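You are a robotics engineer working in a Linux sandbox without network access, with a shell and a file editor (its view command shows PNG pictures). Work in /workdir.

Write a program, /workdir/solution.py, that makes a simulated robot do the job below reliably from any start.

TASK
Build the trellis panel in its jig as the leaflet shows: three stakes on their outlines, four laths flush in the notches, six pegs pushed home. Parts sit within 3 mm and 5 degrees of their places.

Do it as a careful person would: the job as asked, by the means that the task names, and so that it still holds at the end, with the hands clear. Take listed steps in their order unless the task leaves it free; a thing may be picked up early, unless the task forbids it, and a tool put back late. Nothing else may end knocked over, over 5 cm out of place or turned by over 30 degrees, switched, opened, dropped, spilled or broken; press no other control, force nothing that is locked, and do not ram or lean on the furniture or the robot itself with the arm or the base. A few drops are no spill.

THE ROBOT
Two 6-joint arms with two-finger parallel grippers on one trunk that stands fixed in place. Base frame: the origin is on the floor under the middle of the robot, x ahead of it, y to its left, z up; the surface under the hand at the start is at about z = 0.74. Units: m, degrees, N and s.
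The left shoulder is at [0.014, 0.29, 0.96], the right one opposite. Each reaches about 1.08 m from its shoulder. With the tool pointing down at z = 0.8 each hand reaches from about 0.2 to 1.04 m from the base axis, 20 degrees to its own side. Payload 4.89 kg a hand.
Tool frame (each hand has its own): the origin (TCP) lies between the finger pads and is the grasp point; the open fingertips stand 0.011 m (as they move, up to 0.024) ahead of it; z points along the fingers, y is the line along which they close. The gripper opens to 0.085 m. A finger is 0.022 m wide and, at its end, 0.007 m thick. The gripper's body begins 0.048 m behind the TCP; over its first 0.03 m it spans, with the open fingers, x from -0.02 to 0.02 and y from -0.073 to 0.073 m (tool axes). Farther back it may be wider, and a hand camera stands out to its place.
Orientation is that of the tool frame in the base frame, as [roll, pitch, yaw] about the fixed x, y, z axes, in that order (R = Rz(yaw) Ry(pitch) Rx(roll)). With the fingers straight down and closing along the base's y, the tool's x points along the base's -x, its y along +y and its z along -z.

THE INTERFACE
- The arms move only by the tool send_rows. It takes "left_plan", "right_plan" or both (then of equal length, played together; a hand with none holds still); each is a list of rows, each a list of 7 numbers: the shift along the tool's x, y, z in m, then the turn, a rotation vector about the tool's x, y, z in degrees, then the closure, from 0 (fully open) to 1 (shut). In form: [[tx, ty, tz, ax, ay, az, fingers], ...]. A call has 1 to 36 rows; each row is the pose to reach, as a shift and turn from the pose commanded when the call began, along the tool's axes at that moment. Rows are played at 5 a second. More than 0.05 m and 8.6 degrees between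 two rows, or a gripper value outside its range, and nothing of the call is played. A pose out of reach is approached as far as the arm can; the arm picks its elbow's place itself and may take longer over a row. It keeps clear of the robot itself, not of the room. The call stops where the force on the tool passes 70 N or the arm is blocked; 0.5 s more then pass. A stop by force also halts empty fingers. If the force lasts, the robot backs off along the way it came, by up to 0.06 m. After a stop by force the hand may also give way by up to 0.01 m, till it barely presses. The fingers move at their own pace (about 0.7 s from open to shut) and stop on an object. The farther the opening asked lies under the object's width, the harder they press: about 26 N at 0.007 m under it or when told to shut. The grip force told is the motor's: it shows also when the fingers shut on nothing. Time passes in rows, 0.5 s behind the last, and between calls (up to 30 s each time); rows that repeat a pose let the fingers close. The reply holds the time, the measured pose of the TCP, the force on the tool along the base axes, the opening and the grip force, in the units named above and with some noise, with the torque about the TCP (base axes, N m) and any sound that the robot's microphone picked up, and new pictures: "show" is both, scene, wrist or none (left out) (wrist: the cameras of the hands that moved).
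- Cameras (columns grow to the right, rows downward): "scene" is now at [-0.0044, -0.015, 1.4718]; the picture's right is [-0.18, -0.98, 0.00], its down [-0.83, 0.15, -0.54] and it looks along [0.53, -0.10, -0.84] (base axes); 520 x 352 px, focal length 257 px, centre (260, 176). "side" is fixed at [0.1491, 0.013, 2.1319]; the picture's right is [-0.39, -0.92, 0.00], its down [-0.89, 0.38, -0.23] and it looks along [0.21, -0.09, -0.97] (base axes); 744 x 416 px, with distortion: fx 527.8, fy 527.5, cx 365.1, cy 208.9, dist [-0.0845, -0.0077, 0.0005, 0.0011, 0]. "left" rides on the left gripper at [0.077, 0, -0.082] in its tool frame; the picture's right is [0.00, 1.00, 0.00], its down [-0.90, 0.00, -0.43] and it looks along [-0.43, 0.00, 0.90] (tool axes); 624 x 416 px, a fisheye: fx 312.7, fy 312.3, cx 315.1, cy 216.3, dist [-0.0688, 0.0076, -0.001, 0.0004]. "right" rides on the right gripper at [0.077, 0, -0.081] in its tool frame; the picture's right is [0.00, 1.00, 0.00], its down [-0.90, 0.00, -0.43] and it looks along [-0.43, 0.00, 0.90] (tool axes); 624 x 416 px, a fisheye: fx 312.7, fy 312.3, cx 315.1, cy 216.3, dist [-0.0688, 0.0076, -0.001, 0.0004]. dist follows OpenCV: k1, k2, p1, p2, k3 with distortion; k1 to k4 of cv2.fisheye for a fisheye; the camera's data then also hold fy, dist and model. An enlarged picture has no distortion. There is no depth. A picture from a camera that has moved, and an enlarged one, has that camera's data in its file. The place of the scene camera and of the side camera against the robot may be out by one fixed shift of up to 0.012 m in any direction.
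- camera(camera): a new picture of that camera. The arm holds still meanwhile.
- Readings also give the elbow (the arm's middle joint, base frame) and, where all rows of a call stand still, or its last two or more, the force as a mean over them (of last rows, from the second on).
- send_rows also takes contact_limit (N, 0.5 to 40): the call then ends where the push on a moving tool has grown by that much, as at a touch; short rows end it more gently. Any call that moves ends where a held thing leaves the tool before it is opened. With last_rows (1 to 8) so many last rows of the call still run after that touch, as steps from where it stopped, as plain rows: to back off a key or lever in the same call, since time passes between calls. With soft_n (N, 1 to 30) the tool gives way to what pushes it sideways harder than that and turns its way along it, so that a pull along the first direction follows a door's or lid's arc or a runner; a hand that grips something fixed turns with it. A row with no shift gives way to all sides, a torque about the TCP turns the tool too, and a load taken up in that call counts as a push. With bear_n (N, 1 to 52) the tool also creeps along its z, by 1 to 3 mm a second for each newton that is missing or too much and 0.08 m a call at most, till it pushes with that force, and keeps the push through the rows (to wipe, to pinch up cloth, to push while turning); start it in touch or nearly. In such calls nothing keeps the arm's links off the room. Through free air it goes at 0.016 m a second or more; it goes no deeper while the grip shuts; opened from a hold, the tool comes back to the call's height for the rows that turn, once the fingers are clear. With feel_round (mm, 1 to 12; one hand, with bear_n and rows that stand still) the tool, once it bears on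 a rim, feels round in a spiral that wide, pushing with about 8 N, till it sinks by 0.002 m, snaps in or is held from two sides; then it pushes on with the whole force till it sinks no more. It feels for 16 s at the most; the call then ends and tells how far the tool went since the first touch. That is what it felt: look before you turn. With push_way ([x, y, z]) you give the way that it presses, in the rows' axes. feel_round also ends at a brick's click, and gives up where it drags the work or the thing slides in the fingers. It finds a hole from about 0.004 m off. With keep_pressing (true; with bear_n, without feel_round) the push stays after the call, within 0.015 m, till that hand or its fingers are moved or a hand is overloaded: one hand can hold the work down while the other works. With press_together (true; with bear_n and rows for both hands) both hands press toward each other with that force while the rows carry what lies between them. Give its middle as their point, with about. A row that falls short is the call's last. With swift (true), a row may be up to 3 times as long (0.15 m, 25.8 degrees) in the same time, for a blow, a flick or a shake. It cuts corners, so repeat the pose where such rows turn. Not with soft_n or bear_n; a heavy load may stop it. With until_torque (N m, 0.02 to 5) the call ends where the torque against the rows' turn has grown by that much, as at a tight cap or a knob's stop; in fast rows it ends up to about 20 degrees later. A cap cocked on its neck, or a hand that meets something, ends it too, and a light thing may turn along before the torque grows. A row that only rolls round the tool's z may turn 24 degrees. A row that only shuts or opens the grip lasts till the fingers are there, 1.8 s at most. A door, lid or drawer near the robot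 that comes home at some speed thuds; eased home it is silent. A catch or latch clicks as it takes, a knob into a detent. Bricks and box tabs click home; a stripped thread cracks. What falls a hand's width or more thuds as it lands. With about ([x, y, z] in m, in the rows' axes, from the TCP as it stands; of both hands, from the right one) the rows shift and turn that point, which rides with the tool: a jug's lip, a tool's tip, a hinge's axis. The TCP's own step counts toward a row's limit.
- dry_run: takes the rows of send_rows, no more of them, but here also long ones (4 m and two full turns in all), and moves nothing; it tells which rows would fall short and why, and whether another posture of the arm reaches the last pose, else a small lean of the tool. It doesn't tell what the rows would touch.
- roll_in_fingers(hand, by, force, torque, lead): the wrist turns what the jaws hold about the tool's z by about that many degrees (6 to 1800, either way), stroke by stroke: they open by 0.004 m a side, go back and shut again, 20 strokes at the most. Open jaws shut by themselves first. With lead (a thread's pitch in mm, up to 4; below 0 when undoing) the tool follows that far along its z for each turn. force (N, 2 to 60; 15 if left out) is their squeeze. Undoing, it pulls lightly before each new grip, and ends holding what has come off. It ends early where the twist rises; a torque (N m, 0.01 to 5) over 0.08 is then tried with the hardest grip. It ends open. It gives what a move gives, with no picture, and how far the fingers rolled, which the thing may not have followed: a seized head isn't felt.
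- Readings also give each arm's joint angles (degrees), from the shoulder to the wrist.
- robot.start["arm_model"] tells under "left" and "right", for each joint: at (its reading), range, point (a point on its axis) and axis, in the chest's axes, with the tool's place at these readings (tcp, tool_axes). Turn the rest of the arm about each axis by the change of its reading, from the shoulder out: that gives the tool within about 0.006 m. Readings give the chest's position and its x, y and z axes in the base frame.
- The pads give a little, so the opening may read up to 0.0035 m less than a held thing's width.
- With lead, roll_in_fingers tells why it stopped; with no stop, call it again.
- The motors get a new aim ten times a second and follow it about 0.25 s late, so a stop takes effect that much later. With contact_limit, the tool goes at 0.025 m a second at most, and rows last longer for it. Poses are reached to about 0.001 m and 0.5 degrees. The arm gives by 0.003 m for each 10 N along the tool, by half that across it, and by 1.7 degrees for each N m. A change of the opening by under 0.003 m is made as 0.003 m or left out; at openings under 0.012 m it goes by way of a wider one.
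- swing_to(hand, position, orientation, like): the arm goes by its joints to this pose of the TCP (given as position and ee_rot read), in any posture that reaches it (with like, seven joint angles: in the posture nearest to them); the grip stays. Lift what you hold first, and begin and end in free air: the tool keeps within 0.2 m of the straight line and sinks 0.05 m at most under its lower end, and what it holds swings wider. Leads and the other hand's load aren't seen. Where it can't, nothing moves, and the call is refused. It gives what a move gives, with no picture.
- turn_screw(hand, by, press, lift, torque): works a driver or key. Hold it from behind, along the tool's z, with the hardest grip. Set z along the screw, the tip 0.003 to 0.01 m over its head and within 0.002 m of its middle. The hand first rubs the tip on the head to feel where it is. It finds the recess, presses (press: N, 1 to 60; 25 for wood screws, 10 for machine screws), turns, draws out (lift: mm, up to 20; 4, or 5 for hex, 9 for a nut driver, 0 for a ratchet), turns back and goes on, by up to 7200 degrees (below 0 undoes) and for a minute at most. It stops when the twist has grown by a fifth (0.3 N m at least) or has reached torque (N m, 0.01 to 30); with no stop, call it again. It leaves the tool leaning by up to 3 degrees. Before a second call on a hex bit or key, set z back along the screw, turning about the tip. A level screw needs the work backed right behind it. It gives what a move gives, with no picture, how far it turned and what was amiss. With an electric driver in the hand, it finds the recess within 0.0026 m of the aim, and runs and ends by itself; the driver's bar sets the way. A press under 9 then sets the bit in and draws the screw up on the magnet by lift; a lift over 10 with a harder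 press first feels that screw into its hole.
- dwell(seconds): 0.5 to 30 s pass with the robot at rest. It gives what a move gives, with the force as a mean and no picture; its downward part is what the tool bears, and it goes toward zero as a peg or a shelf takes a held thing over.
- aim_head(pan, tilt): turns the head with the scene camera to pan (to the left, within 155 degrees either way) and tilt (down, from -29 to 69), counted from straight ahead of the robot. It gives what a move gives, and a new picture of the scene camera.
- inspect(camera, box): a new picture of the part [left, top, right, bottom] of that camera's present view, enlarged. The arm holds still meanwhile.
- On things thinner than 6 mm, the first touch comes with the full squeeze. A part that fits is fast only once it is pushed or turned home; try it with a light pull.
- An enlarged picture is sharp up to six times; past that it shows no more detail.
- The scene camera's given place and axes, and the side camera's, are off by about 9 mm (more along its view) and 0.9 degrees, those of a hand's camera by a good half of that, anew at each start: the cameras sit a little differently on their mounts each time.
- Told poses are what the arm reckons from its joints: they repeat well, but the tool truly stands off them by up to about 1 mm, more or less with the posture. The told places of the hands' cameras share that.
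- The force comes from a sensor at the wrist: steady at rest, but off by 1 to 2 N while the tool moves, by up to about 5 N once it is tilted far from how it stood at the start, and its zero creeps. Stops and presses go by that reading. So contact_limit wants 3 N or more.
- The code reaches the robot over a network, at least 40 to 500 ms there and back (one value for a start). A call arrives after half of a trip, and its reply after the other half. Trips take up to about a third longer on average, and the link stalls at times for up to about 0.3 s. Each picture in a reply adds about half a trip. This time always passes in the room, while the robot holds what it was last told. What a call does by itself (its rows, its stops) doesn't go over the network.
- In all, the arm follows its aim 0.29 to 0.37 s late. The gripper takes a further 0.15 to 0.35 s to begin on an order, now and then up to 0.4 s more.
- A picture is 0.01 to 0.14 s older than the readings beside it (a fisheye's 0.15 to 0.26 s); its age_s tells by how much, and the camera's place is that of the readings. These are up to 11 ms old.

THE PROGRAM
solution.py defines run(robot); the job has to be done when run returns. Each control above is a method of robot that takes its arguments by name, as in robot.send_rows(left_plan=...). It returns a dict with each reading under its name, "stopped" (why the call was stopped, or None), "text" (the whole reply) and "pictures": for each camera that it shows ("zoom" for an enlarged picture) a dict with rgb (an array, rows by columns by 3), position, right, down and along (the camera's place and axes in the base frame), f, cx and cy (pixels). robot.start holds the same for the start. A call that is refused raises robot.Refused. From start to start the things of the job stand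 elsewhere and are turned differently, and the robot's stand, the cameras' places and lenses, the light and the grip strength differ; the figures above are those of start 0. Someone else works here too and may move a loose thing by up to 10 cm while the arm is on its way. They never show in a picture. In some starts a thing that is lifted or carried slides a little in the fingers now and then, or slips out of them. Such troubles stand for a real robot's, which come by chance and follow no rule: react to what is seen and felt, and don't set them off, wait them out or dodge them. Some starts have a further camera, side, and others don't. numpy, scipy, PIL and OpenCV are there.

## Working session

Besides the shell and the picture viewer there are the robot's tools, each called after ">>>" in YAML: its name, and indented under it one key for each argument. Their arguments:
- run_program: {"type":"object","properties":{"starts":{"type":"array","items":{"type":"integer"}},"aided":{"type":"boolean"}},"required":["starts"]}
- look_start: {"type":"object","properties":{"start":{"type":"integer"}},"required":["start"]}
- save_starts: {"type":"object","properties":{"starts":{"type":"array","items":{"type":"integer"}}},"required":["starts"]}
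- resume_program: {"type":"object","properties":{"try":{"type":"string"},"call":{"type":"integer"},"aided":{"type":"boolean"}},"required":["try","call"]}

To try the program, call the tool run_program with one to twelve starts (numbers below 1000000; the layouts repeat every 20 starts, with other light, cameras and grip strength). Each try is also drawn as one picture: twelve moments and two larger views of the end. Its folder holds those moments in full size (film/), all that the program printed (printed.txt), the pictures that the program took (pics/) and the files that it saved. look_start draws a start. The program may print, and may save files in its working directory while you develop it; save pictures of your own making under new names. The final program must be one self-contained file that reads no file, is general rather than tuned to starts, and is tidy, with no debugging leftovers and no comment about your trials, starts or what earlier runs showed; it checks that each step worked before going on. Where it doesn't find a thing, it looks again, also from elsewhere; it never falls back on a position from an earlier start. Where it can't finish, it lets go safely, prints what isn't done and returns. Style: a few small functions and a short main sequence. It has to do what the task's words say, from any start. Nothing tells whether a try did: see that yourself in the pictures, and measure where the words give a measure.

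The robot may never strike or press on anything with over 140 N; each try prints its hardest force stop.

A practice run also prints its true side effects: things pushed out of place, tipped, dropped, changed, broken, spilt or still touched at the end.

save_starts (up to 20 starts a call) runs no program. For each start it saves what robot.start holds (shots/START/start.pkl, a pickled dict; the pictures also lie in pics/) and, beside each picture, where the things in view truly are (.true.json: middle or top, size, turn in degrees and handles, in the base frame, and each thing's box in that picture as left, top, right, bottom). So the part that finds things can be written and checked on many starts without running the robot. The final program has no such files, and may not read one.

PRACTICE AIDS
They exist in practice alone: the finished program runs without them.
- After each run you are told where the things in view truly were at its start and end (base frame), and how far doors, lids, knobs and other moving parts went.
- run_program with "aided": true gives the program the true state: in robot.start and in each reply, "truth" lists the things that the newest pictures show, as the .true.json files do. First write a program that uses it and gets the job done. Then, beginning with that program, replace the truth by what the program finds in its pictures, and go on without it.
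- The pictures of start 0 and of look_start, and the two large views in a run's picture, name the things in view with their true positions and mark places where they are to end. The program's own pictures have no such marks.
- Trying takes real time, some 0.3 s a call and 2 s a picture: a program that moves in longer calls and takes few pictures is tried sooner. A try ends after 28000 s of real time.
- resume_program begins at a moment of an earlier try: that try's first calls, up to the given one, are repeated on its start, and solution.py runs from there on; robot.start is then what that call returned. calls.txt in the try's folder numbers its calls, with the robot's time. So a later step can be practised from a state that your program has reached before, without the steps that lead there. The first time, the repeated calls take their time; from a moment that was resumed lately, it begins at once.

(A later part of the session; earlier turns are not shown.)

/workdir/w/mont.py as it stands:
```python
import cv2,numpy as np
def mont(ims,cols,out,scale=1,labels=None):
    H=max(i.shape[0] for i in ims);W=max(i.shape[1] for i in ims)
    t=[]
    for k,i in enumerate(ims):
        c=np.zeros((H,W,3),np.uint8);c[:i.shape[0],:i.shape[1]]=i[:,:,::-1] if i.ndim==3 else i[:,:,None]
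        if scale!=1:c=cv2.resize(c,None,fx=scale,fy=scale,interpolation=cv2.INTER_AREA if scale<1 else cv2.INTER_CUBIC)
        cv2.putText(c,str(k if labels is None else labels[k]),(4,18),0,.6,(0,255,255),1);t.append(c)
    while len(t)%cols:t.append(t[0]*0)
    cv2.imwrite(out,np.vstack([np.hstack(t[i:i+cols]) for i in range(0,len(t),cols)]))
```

View /workdir/w/z0.png

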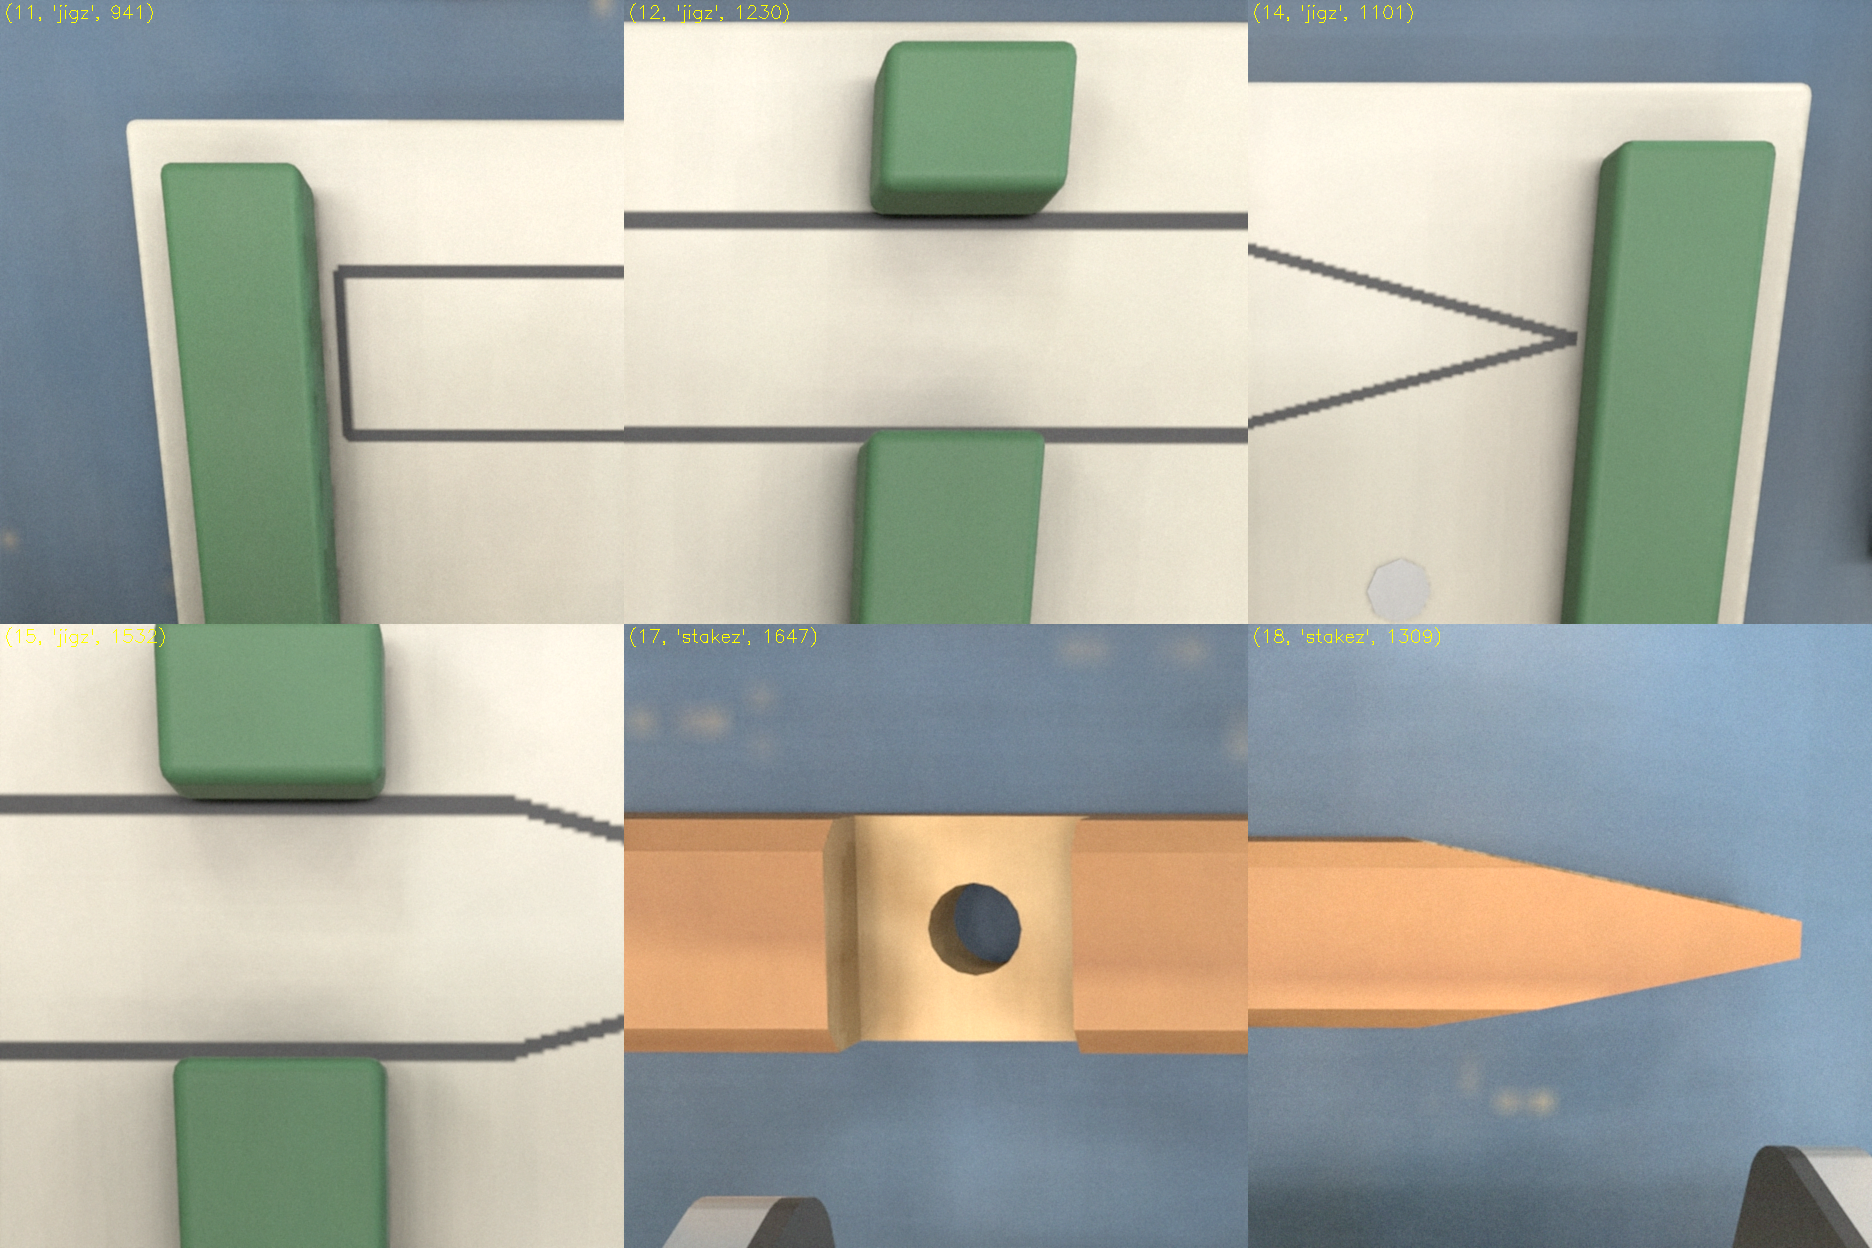

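View /workdir/w/z1.png

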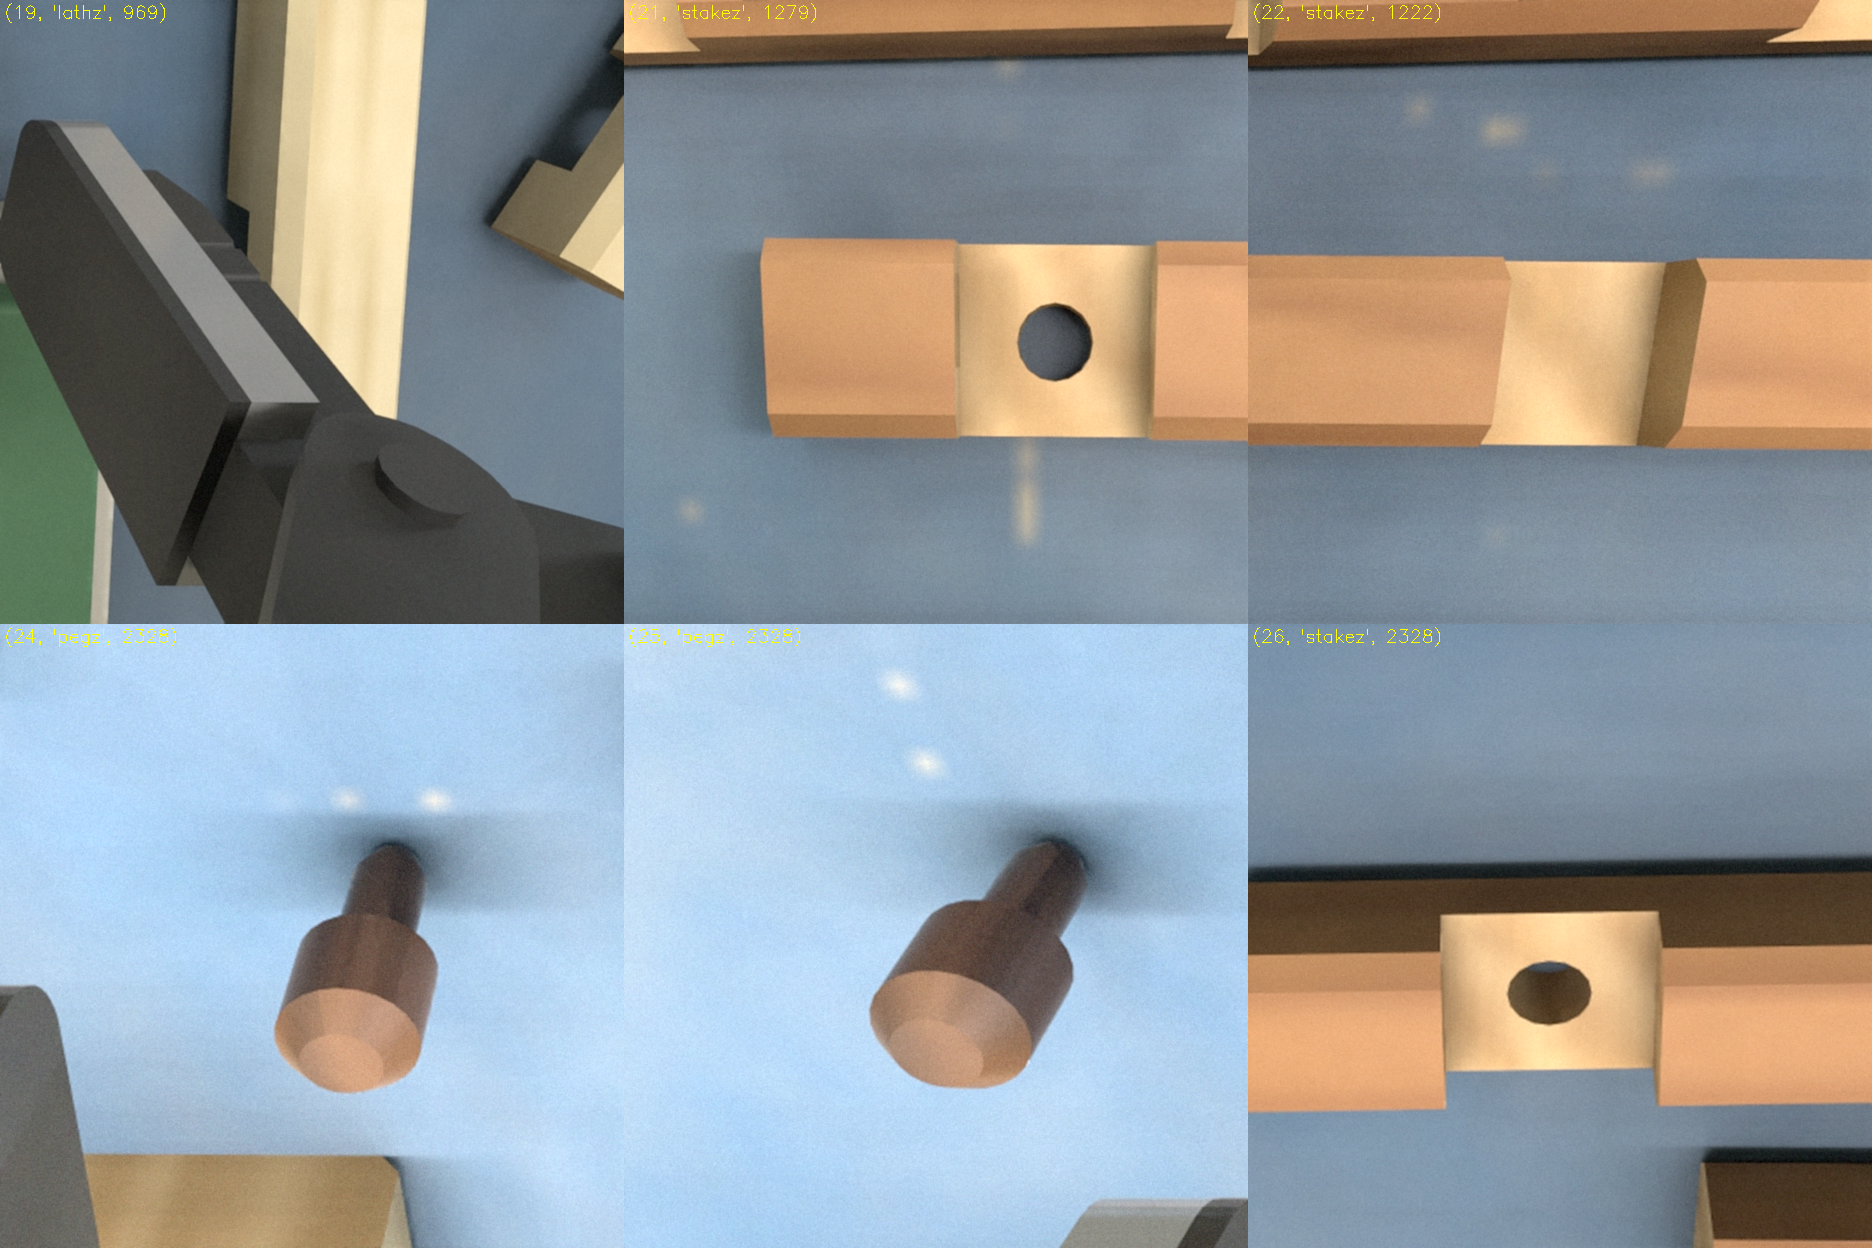

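View /workdir/w/z2.png

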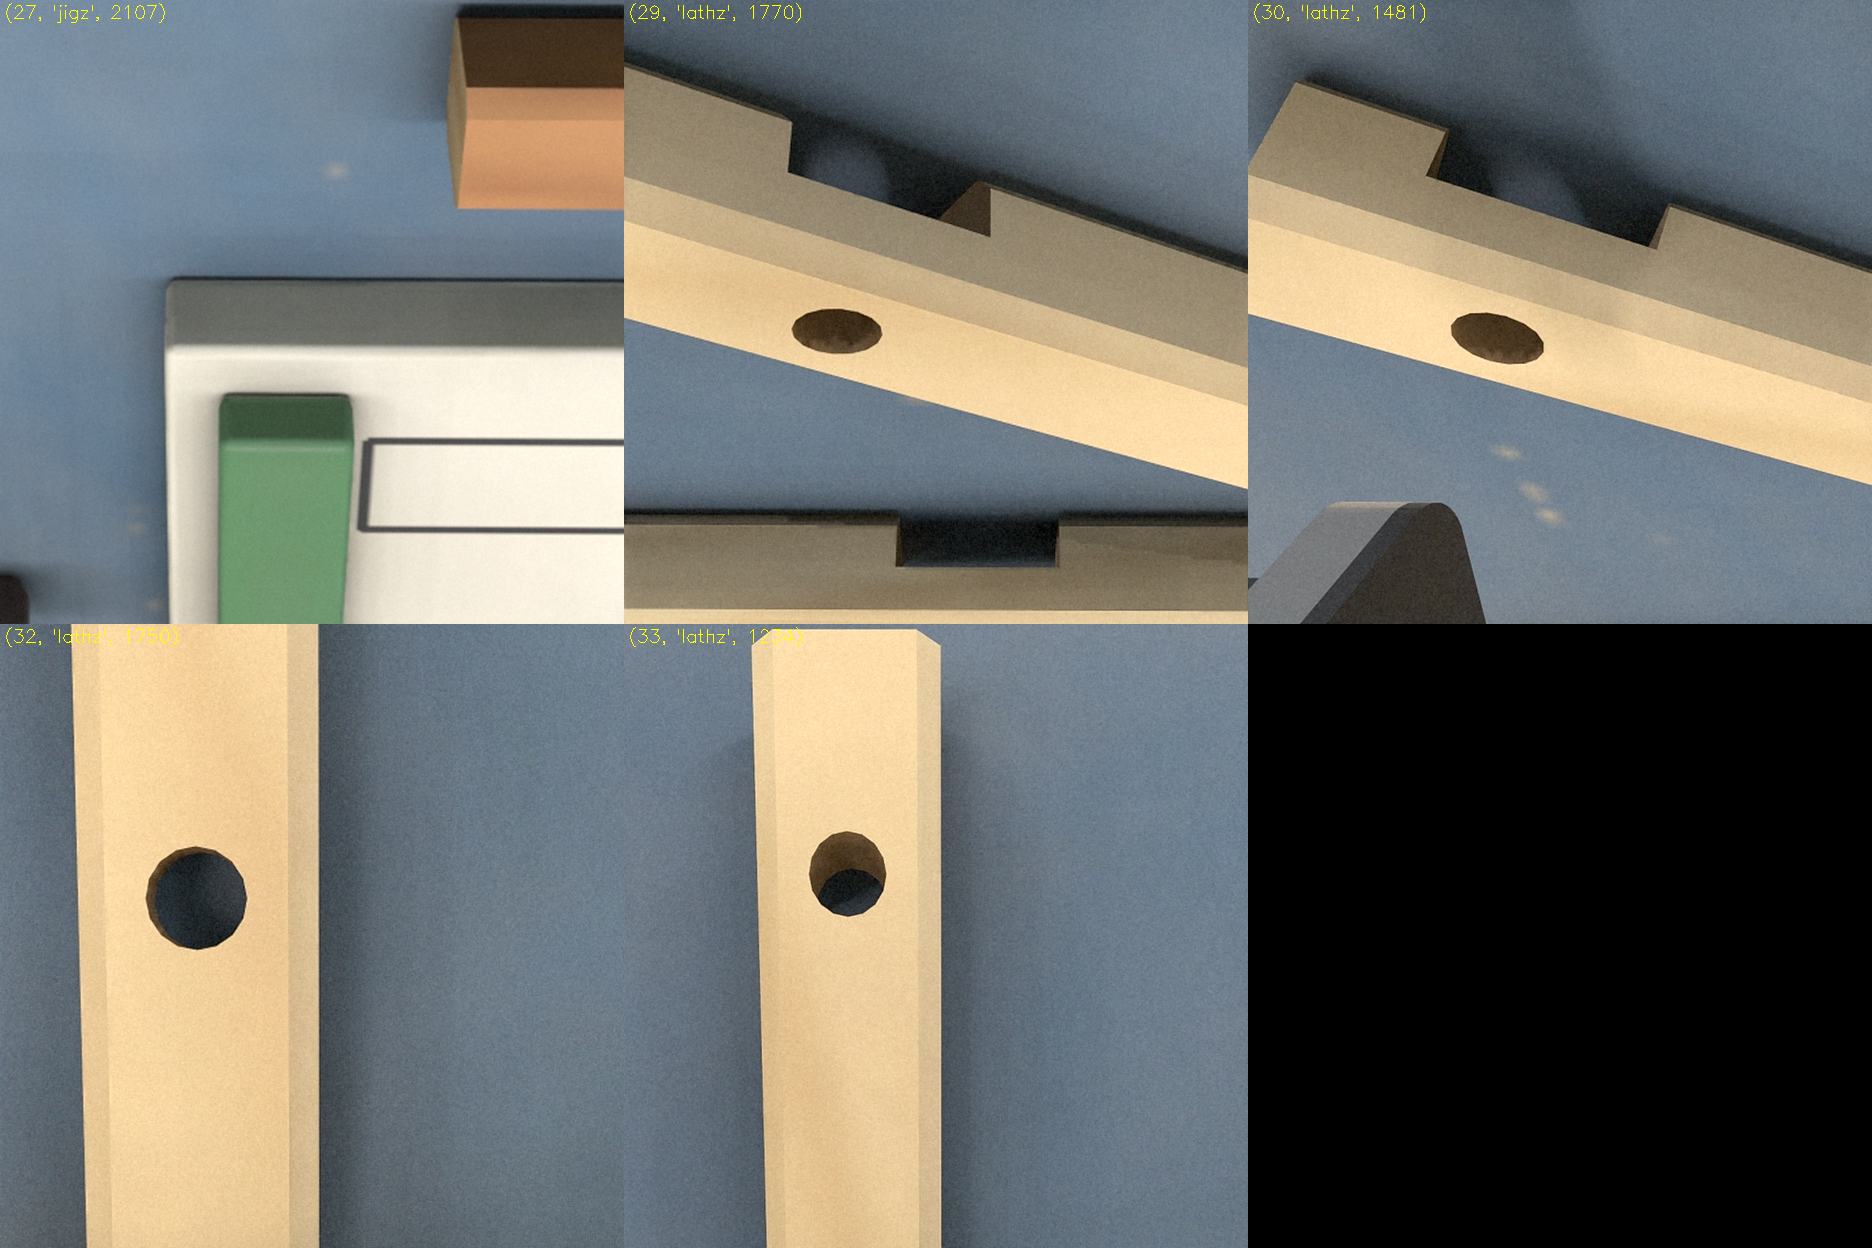

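```bash
cd /workdir/w; cat > cam.py <<'E'
import numpy as np, cv2
from scipy.spatial.transform import Rotation as Rot
from scipy.ndimage import map_coordinates, gaussian_filter1d
class View:
    def __init__(s,pic,tool,fix=np.zeros(6)):
        s.pic=pic; s.tool=tool; s.rgb=pic['rgb'].astype(np.float32); s.set(fix)
    def set(s,fix):
        p=s.pic; T=s.tool
        A=Rot.from_matrix(np.column_stack([p['right'],p['down'],p['along']])).as_matrix()
        s.R=T@Rot.from_rotvec(fix[3:6]).as_matrix()@T.T@A; s.C=p['position']+T@fix[:3]
        s.k=1+(fix[6] if len(fix)>6 else 0); s.dc=fix[7:9] if len(fix)>7 else np.zeros(2)
    def px(s,P):
        p=s.pic; v=(np.asarray(P)-s.C)@s.R
        if p.get('model')=='fisheye':
            r=np.hypot(v[...,0],v[...,1])+1e-12; t=np.arctan2(r,v[...,2]); k=p['dist']; t2=t*t
            m=t*(1+t2*(k[0]+t2*(k[1]+t2*(k[2]+t2*k[3]))))/r
        else: m=1/np.maximum(v[...,2],1e-6)
        return np.stack([p['cx']+s.dc[0]+s.k*p['f']*m*v[...,0],p['cy']+s.dc[1]+s.k*p.get('fy',p['f'])*m*v[...,1]],-1)
    def ray(s,uv):
        p=s.pic; uv=np.asarray(uv,float); x=(uv[...,0]-p['cx']-s.dc[0])/p['f']/s.k; y=(uv[...,1]-p['cy']-s.dc[1])/p.get('fy',p['f'])/s.k
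        if p.get('model')=='fisheye':
            d=np.hypot(x,y)+1e-12; t=d.copy(); k=p['dist']
            for _ in range(12):
                t2=t*t; t=d/(1+t2*(k[0]+t2*(k[1]+t2*(k[2]+t2*k[3]))))
            v=np.stack([np.sin(t)*x/d,np.sin(t)*y/d,np.cos(t)],-1)
        else: v=np.stack([x,y,np.ones_like(x)],-1)
        return v@s.R.T
    def plane(s,uv,z):
        d=s.ray(uv); return s.C+d*((z-s.C[2])/d[...,2])[...,None]
    def ortho(s,x0,x1,y0,y1,z,res):
        X,Y=np.meshgrid(np.arange(x1,x0,-res),np.arange(y1,y0,-res),indexing='ij')
        uv=s.px(np.stack([X,Y,X*0+z],-1)).astype(np.float32)
        return cv2.remap(s.pic['rgb'],uv[...,0],uv[...,1],cv2.INTER_CUBIC)
def tool(r,h): return Rot.from_euler('xyz',r[h+'_ee_rot'],degrees=True).as_matrix()
E
python3 -c "
import pickle,numpy as np
from cam import *
from mont import *
np.set_printoptions(precision=4,suppress=True,linewidth=150)
P=pickle.load(open('../runs/004_start0/P.pkl','rb'))
ims=[]
for i,(n,r) in enumerate(P):
    if 'right' in r['pictures']:
        p=r['pictures']['right'];T=tool(r,'right')
        A=np.column_stack([p['right'],p['down'],p['along']])
        print(i,r['right_position'],r['right_ee_rot'],p['position'],T.T@(p['position']-r['right_position']),(T.T@A)[:,2],(T.T@A)[:,0])
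        if i<10: ims.append(View(p,T).ortho(.44,.66,-.37,.1,.75,.0006))
mont(ims,2,'a.png')
print(P[0][1].keys()); print(P[11][1].keys())
"
```

```text
0 [0.5832, -0.1339, 0.8934] [-179.9, -25.0, -179.8] [ 0.548  -0.1332  1.0004] [ 0.0771  0.0007 -0.0821] [-0.4332  0.0015  0.9014] [ 0.0017  1.     -0.0009]
1 [0.565, -0.1338, 0.9181] [-179.9, 0.2, -179.9] [ 0.488  -0.1333  0.9997] [ 0.0767  0.0005 -0.0819] [-0.4325  0.0025  0.9017] [ 0.0017  1.     -0.0021]
2 [0.5477, -0.1167, 0.9185] [-180.0, 0.1, -90.0] [ 0.5479 -0.1933  1.0004] [ 0.0765 -0.0002 -0.082 ] [-0.4318 -0.0024  0.902 ] [0.0004 1.     0.0028]
3 [0.5482, -0.1511, 0.9183] [179.9, -0.2, 89.9] [ 0.5484 -0.0738  1.0005] [ 0.0776  0.0002 -0.0819] [-0.4293  0.0016  0.9032] [ 0.0006  1.     -0.0015]
4 [0.5477, -0.0912, 0.8382] [180.0, -0.2, 89.9] [ 0.5483 -0.0134  0.9206] [ 0.0781  0.0005 -0.0821] [-0.4295  0.0033  0.9031] [ 0.0018  1.     -0.0029]
5 [0.5476, -0.0107, 0.8382] [180.0, -0.2, 89.9] [0.548  0.0666 0.9204] [ 0.0776  0.0003 -0.0819] [-0.4296  0.0031  0.9031] [ 0.0015  1.     -0.0028]
6 [0.548, -0.1775, 0.8387] [179.9, 0.2, -90.1] [ 0.5482 -0.2537  0.9205] [ 0.0759 -0.0002 -0.0821] [-0.4315 -0.0015  0.9021] [0.0006 1.     0.0019]
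7 [0.5486, -0.257, 0.8384] [179.9, 0.2, -90.2] [ 0.5485 -0.3336  0.9202] [ 0.0763 -0.     -0.0821] [-0.4312 -0.0017  0.9022] [0.0012 1.     0.0023]
8 [0.5646, -0.0342, 0.8378] [179.9, 0.1, 179.8] [ 0.4881 -0.0334  0.9198] [ 0.0764  0.0007 -0.0821] [-0.4323  0.0023  0.9018] [ 0.001   1.     -0.0021]
9 [0.5648, -0.2342, 0.8382] [179.9, 0.2, 179.8] [ 0.4879 -0.2336  0.92  ] [ 0.0766  0.0005 -0.0821] [-0.4316  0.0026  0.902 ] [ 0.0019  1.     -0.0021]
10 [0.5814, -0.2802, 0.8061] [179.9, -10.0, 179.9] [ 0.5203 -0.2793  0.9003] [ 0.0765  0.0009 -0.0822] [-0.4321  0.0015  0.9019] [ 0.0014  1.     -0.0011]
13 [0.5612, 0.0001, 0.806] [179.9, -10.0, 179.9] [0.5001 0.0005 0.9003] [ 0.0765  0.0004 -0.0823] [-0.4317  0.0012  0.902 ] [ 0.0013  1.     -0.0007]
16 [0.4442, -0.0102, 0.7971] [179.9, -20.0, 179.9] [ 0.4    -0.0095  0.9005] [ 0.0769  0.0008 -0.082 ] [-0.4319  0.0011  0.9019] [ 0.0017  1.     -0.0005]
20 [0.4815, -0.2753, 0.8058] [180.0, -10.0, -179.8] [ 0.4202 -0.2748  0.8998] [ 0.0767  0.0007 -0.0819] [-0.433   0.0012  0.9014] [ 0.0013  1.     -0.0007]
23 [0.3166, -0.3333, 0.8587] [179.9, 9.2, -179.9] [ 0.2278 -0.3328  0.9276] [ 0.0766  0.0008 -0.0822] [-0.4319  0.0019  0.902 ] [ 0.0009  1.     -0.0017]
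dict_keys(['stopped', 'text', 'clock', 'left_position', 'left_ee_rot', 'left_ft_force', 'left_mean force', 'left_wrist_torque', 'left_width', 'left_grasp_force', 'left_joint angles', 'left_elbow', 'right_position', 'right_ee_rot', 'right_ft_force', 'right_mean force', 'right_wrist_torque', 'right_width', 'right_grasp_force', 'right_joint angles', 'right_elbow', "right joints allow a turn about the tool's z of", 'chest position', 'chest axes', 'head pan, tilt', 'truth', 'pictures'])
dict_keys(['stopped', 'text', '3.01 times; it has an f, cx and cy of its own', 'truth', 'pictures'])
```

View /workdir/w/a.png

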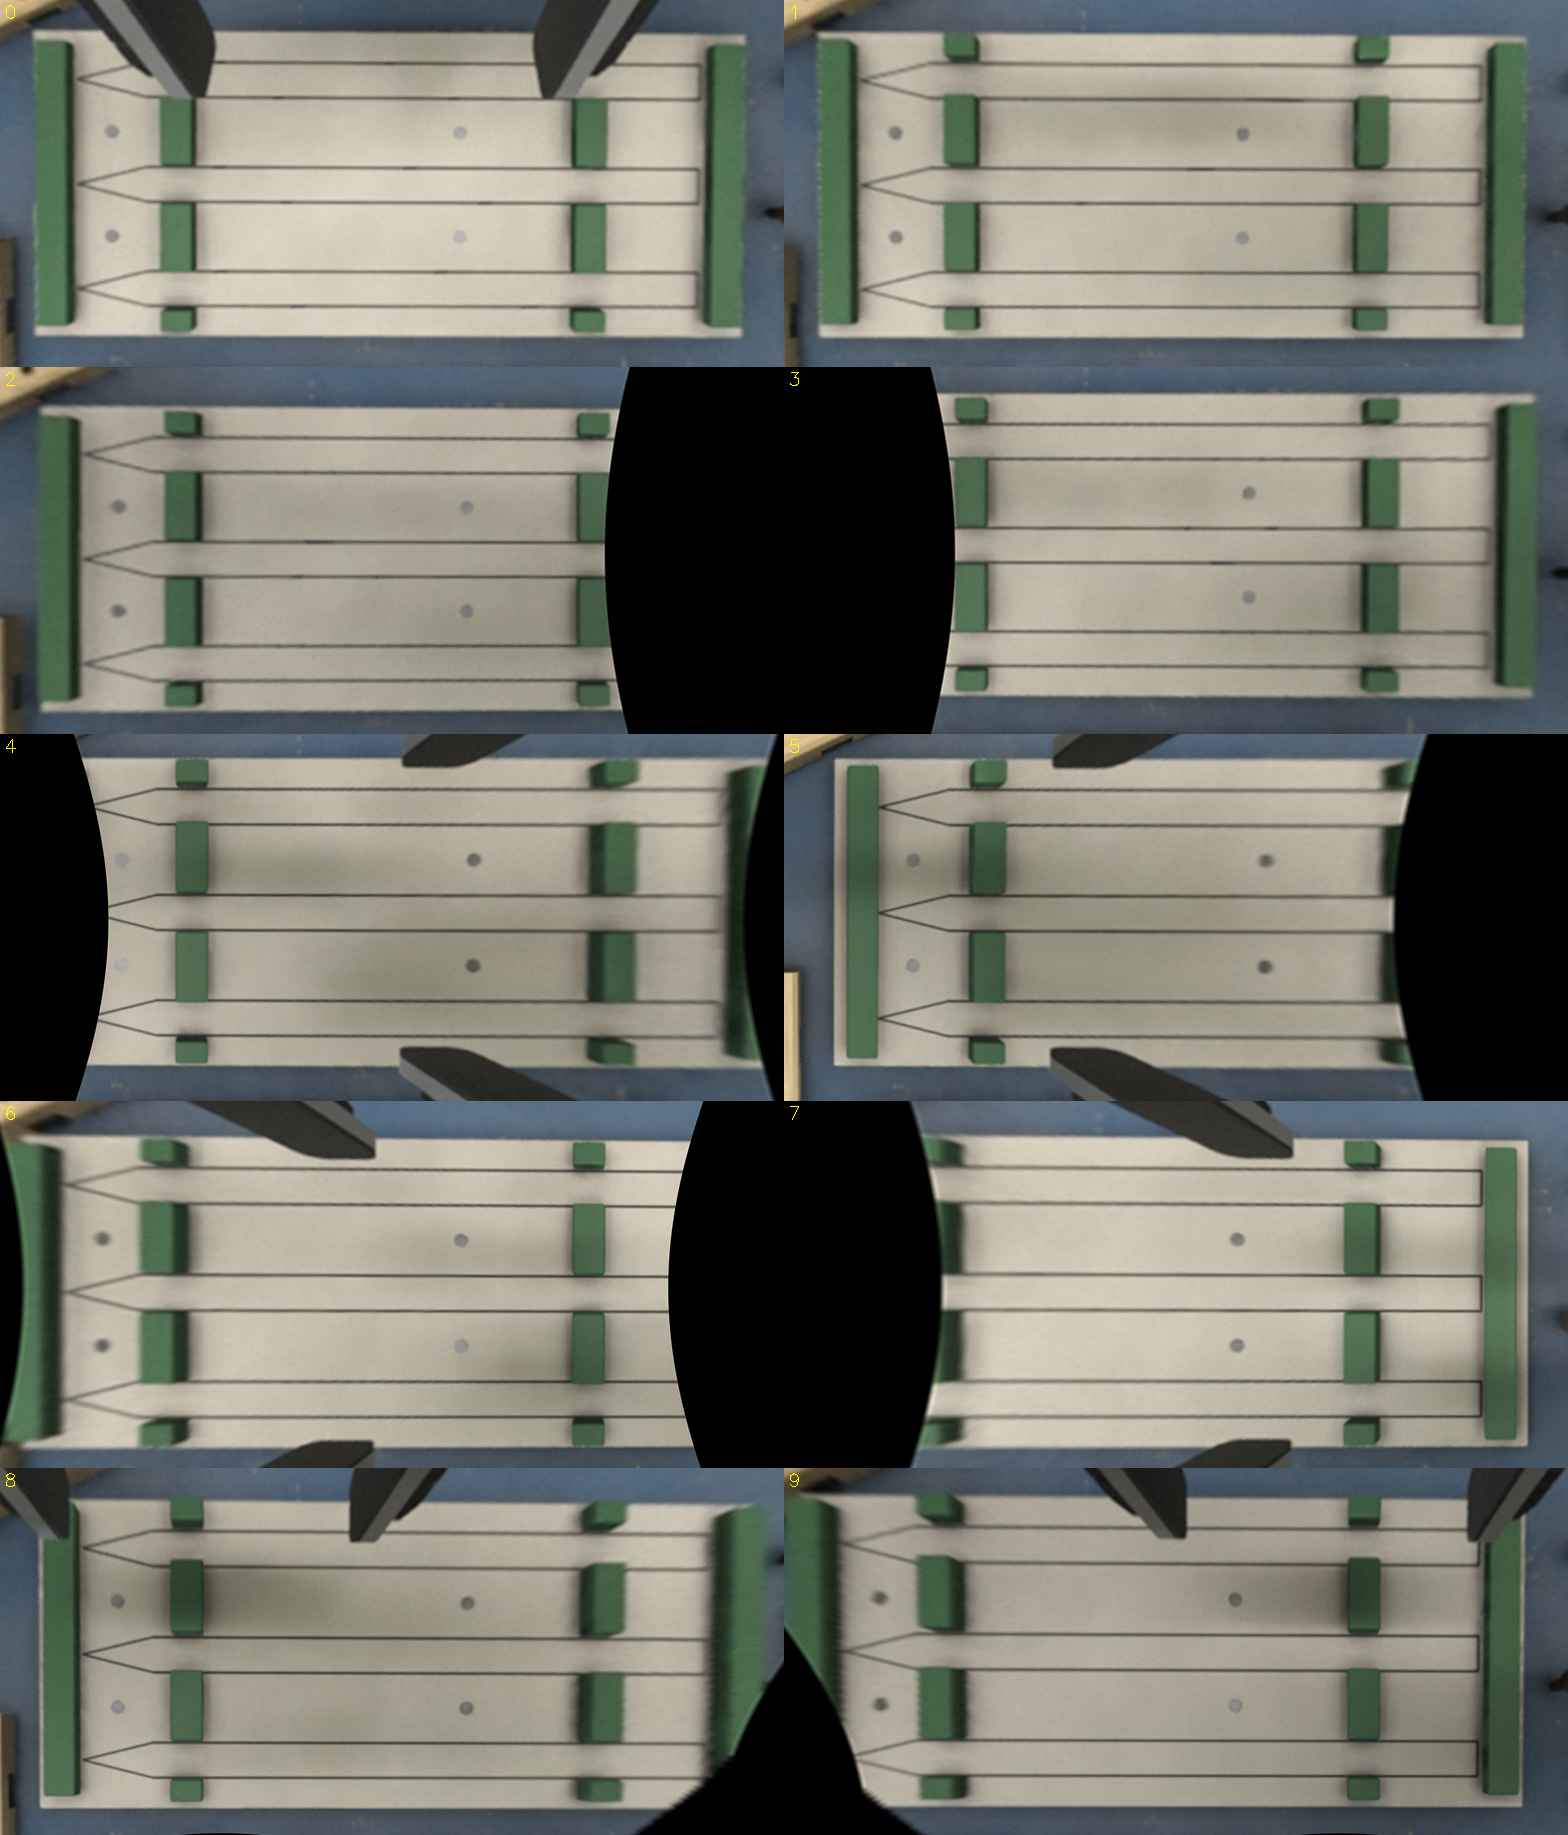

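```bash
cd /workdir/w; cat > ba.py <<'E'
import pickle,numpy as np,sys
from cam import *
from scipy.optimize import least_squares
np.set_printoptions(precision=4,suppress=True,linewidth=170)
P=pickle.load(open('../runs/004_start0/P.pkl','rb'))
MODE=sys.argv[1]; NF=int(sys.argv[2])
V=[]
for i,(n,r) in enumerate(P[:14]):
    if 'right' in r['pictures']:
        p=dict(r['pictures']['right']);T=tool(r,'right')
        if MODE=='B':
            a=np.radians(25.55); M=np.array([[0,1,0],[-np.cos(a),0,-np.sin(a)],[-np.sin(a),0,np.cos(a)]]).T
            A=T@M; p['right'],p['down'],p['along']=A.T; p['position']=r['right_position']+T@[.077,0,-.082]
        V.append(View(p,T))
def model(g):
    pitch,hw,u0,u1,u2=g; S=[]
    for k in(-1,0,1):
        v=k*pitch
        for s in(-1,1):
            S+=[((u0+.004,v+s*hw),(-.135,v+s*hw),8),((-.105,v+s*hw),(.105,v+s*hw),30),((u1+(u2-u1)*.1,v+s*hw*.9),(u1+(u2-u1)*.75,v+s*hw*.25),10)]
        S.append(((u0,v-.007),(u0,v+.007),12))
    Q=[];N=[]
    for a,b,n in S:
        a=np.array(a);b=np.array(b);t=(b-a)/np.linalg.norm(b-a)
        Q.append(a+(b-a)*np.linspace(0,1,n)[:,None]);N.append(np.tile([-t[1],t[0]],(n,1)))
    return np.vstack(Q),np.vstack(N)
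def world(j,g):
    Q,N=model(g); c,s=np.cos(j[3]),np.sin(j[3]); R=np.array([[c,-s],[s,c]])
    return np.c_[Q@R.T+j[:2],np.full(len(Q),j[2])],np.c_[N@R.T,np.zeros(len(Q))]
def ridge(v,W,N,rng):
    a=v.px(W); t=v.px(W+np.cross(N,[0,0,1])*.001)-a; t/=np.linalg.norm(t,axis=1)[:,None]; n=np.c_[-t[:,1],t[:,0]]
    s=np.arange(-rng-4,rng+4.01,.25); uv=a[:,None]+s[None,:,None]*n[:,None]
    g=v.rgb.mean(2); pr=np.mean([map_coordinates(g,[uv[...,1]+k*t[:,1:],uv[...,0]+k*t[:,:1]],order=1) for k in(-1,0,1)],0)
    sm=gaussian_filter1d(pr,2.5,axis=1); d=10
    sc=np.minimum(np.roll(sm,d,1),np.roll(sm,-d,1))-sm; sc[:,:16]=0; sc[:,-16:]=0
    k=sc.argmax(1); i=np.arange(len(k)); d2=gaussian_filter1d(pr,3,axis=1,order=2)
    kk=np.array([kq-3+np.argmax(d2[q,max(kq-3,0):kq+4]) for q,kq in enumerate(k)]).clip(1,len(s)-2)
    y0,y1,y2=d2[i,kk-1],d2[i,kk],d2[i,kk+1]; off=s[kk]+.25*np.clip(.5*(y0-y2)/(y0-2*y1+y2-1e-9),-1,1)
    ok=(sc[i,k]>.1*sm.max(1))&(sm[i,k-d]>100)&(a[:,0]>10)&(a[:,0]<614)&(a[:,1]>8)&(a[:,1]<408)
    return a+off[:,None]*n,n,ok
x=np.r_[.549,-.134,.752,np.pi/2, .062,.0105,-.183,.142,.183, np.zeros(NF)]
fix=lambda x:np.r_[x[9:]]
for it,rng in enumerate([9,7,5,3,2,2]):
    W,N=world(x[:4],x[4:9]); O=[]
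    for v in V: v.set(fix(x)); O.append(ridge(v,W,N,rng))
    def res(x,per=False):
        W,N=world(x[:4],x[4:9]); R=[]
        for v,(q,n,ok) in zip(V,O):
            v.set(fix(x)); R.append(((v.px(W)-q)*n).sum(1)[ok])
        return R if per else np.r_[np.concatenate(R),(x[6]+x[8])*1e4]
    r=least_squares(res,x,loss='cauchy',f_scale=max(.3,rng/4),x_scale=np.r_[[.001]*15,[.001,1,1]][:len(x)]); x=r.x
print(x[:4],x[4:9]*1000,fix(x)*1000)
print([(len(e),round(float(np.median(abs(e))),2)) for e in res(x,True)])
W,N=world(x[:4],x[4:9])
for v,(q,n,ok) in zip(V,O):
    def rr(d):
        v.set(fix(x)); v.C=v.C+np.r_[d[:2],0]; 
        return ((v.px(W)-q)*n).sum(1)[ok]
    r=least_squares(rr,np.zeros(2),loss='cauchy',f_scale=.3,x_scale=.001); print((r.x*1000).round(2),np.median(abs(r.fun)).round(2),end=' | ')
np.save('x.npy',x)
E
python3 ba.py B 6; echo; python3 ba.py A 9; echo;  python3 ba.py A 6
```

```text
[ 0.5481 -0.1377  0.7524  1.5735] [  59.9615    9.9946 -179.0107  138.763   179.0108] [-3.991  -3.4696  6.3987  4.3587  6.3447 -6.6371]
[(274, 0.13), (282, 0.09), (234, 0.2), (224, 0.12), (269, 0.15), (230, 0.09), (262, 0.17), (226, 0.08), (274, 1.13), (264, 0.17), (207, 0.11), (229, 0.27)]
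[ 0.09 -0.07] 0.07 | [-0.08 -0.06] 0.06 | [-0.06 -1.  ] 0.16 | [-0.1  -1.17] 0.09 | [0.09 0.28] 0.07 | [-0.06  0.07] 0.07 | [ 0.07 -1.03] 0.13 | [-0.05 -0.13] 0.07 | [0.85 0.03] 0.25 | [0.02 0.98] 0.14 | [-0.02  0.1 ] 0.1 | [-0.16 -0.09] 0.13 | 
[ 0.5488 -0.1369  0.7525  1.5733] [  59.9133    9.9838 -178.9521  138.9215  178.9522] [  -4.073    -3.8586    6.4877    4.0161    6.7699   -5.1305    0.008  -341.2105 -325.699 ]
[(272, 0.2), (282, 0.17), (234, 0.42), (222, 0.15), (270, 0.09), (229, 0.15), (262, 0.18), (226, 0.14), (271, 0.87), (264, 0.12), (207, 0.22), (227, 0.23)]
[ 0.14 -0.15] 0.1 | [-0.16 -0.33] 0.08 | [-0.35 -1.07] 0.13 | [0.1  5.68] 0.08 | [-0.07  0.05] 0.09 | [0.02 0.19] 0.13 | [ 0.07 -1.54] 0.14 | [ 0.08 -0.06] 0.08 | [ 0.61 -0.02] 0.24 | [0.08 0.03] 0.08 | [-0.14  0.05] 0.14 | [-0.11  0.48] 0.18 | 
[ 0.5488 -0.1369  0.7525  1.5733] [  59.9238    9.9858 -178.962   138.9203  178.9621] [-4.1069 -3.8472  6.4755  3.0066  5.802  -5.5857]
[(272, 0.2), (282, 0.18), (234, 0.41), (222, 0.15), (270, 0.1), (229, 0.15), (262, 0.18), (226, 0.15), (271, 0.88), (264, 0.14), (207, 0.22), (228, 0.3)]
[ 0.14 -0.14] 0.1 | [-0.16 -0.34] 0.08 | [-0.35 -1.07] 0.13 | [0.1  7.06] 0.08 | [-0.07  0.04] 0.09 | [0.02 0.23] 0.14 | [ 0.07 -1.49] 0.15 | [ 0.08 -0.07] 0.08 | [ 0.6  -0.02] 0.23 | [0.08 0.04] 0.09 | [-0.14  0.06] 0.16 | [-0.12  0.49] 0.18 | 
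```

```bash
cd /workdir/w; cat >> ba.py <<'E'
print()
ims=[]
for v,(q,n,ok) in zip(V,O):
    v.set(fix(x)); a=v.px(W); e=((a-q)*n).sum(1)
    im=cv2.resize(v.pic['rgb'],None,fx=1.4,fy=1.4)
    for p,ee,nn,o in zip(a,e,n,ok):
        if o: cv2.line(im,tuple(int(t) for t in p*1.4),tuple(int(t) for t in (p-nn*ee*15)*1.4),(255,0,0),1)
    ims.append(im)
from mont import *
mont([ims[i] for i in (0,2,6,8)],2,'a.png')
E
python3 ba.py B 6
```

```text
[ 0.5481 -0.1377  0.7524  1.5735] [  59.9615    9.9946 -179.0107  138.763   179.0108] [-3.991  -3.4696  6.3987  4.3587  6.3447 -6.6371]
[(274, 0.13), (282, 0.09), (234, 0.2), (224, 0.12), (269, 0.15), (230, 0.09), (262, 0.17), (226, 0.08), (274, 1.13), (264, 0.17), (207, 0.11), (229, 0.27)]
[ 0.09 -0.07] 0.07 | [-0.08 -0.06] 0.06 | [-0.06 -1.  ] 0.16 | [-0.1  -1.17] 0.09 | [0.09 0.28] 0.07 | [-0.06  0.07] 0.07 | [ 0.07 -1.03] 0.13 | [-0.05 -0.13] 0.07 | [0.85 0.03] 0.25 | [0.02 0.98] 0.14 | [-0.02  0.1 ] 0.1 | [-0.16 -0.09] 0.13 | 
```

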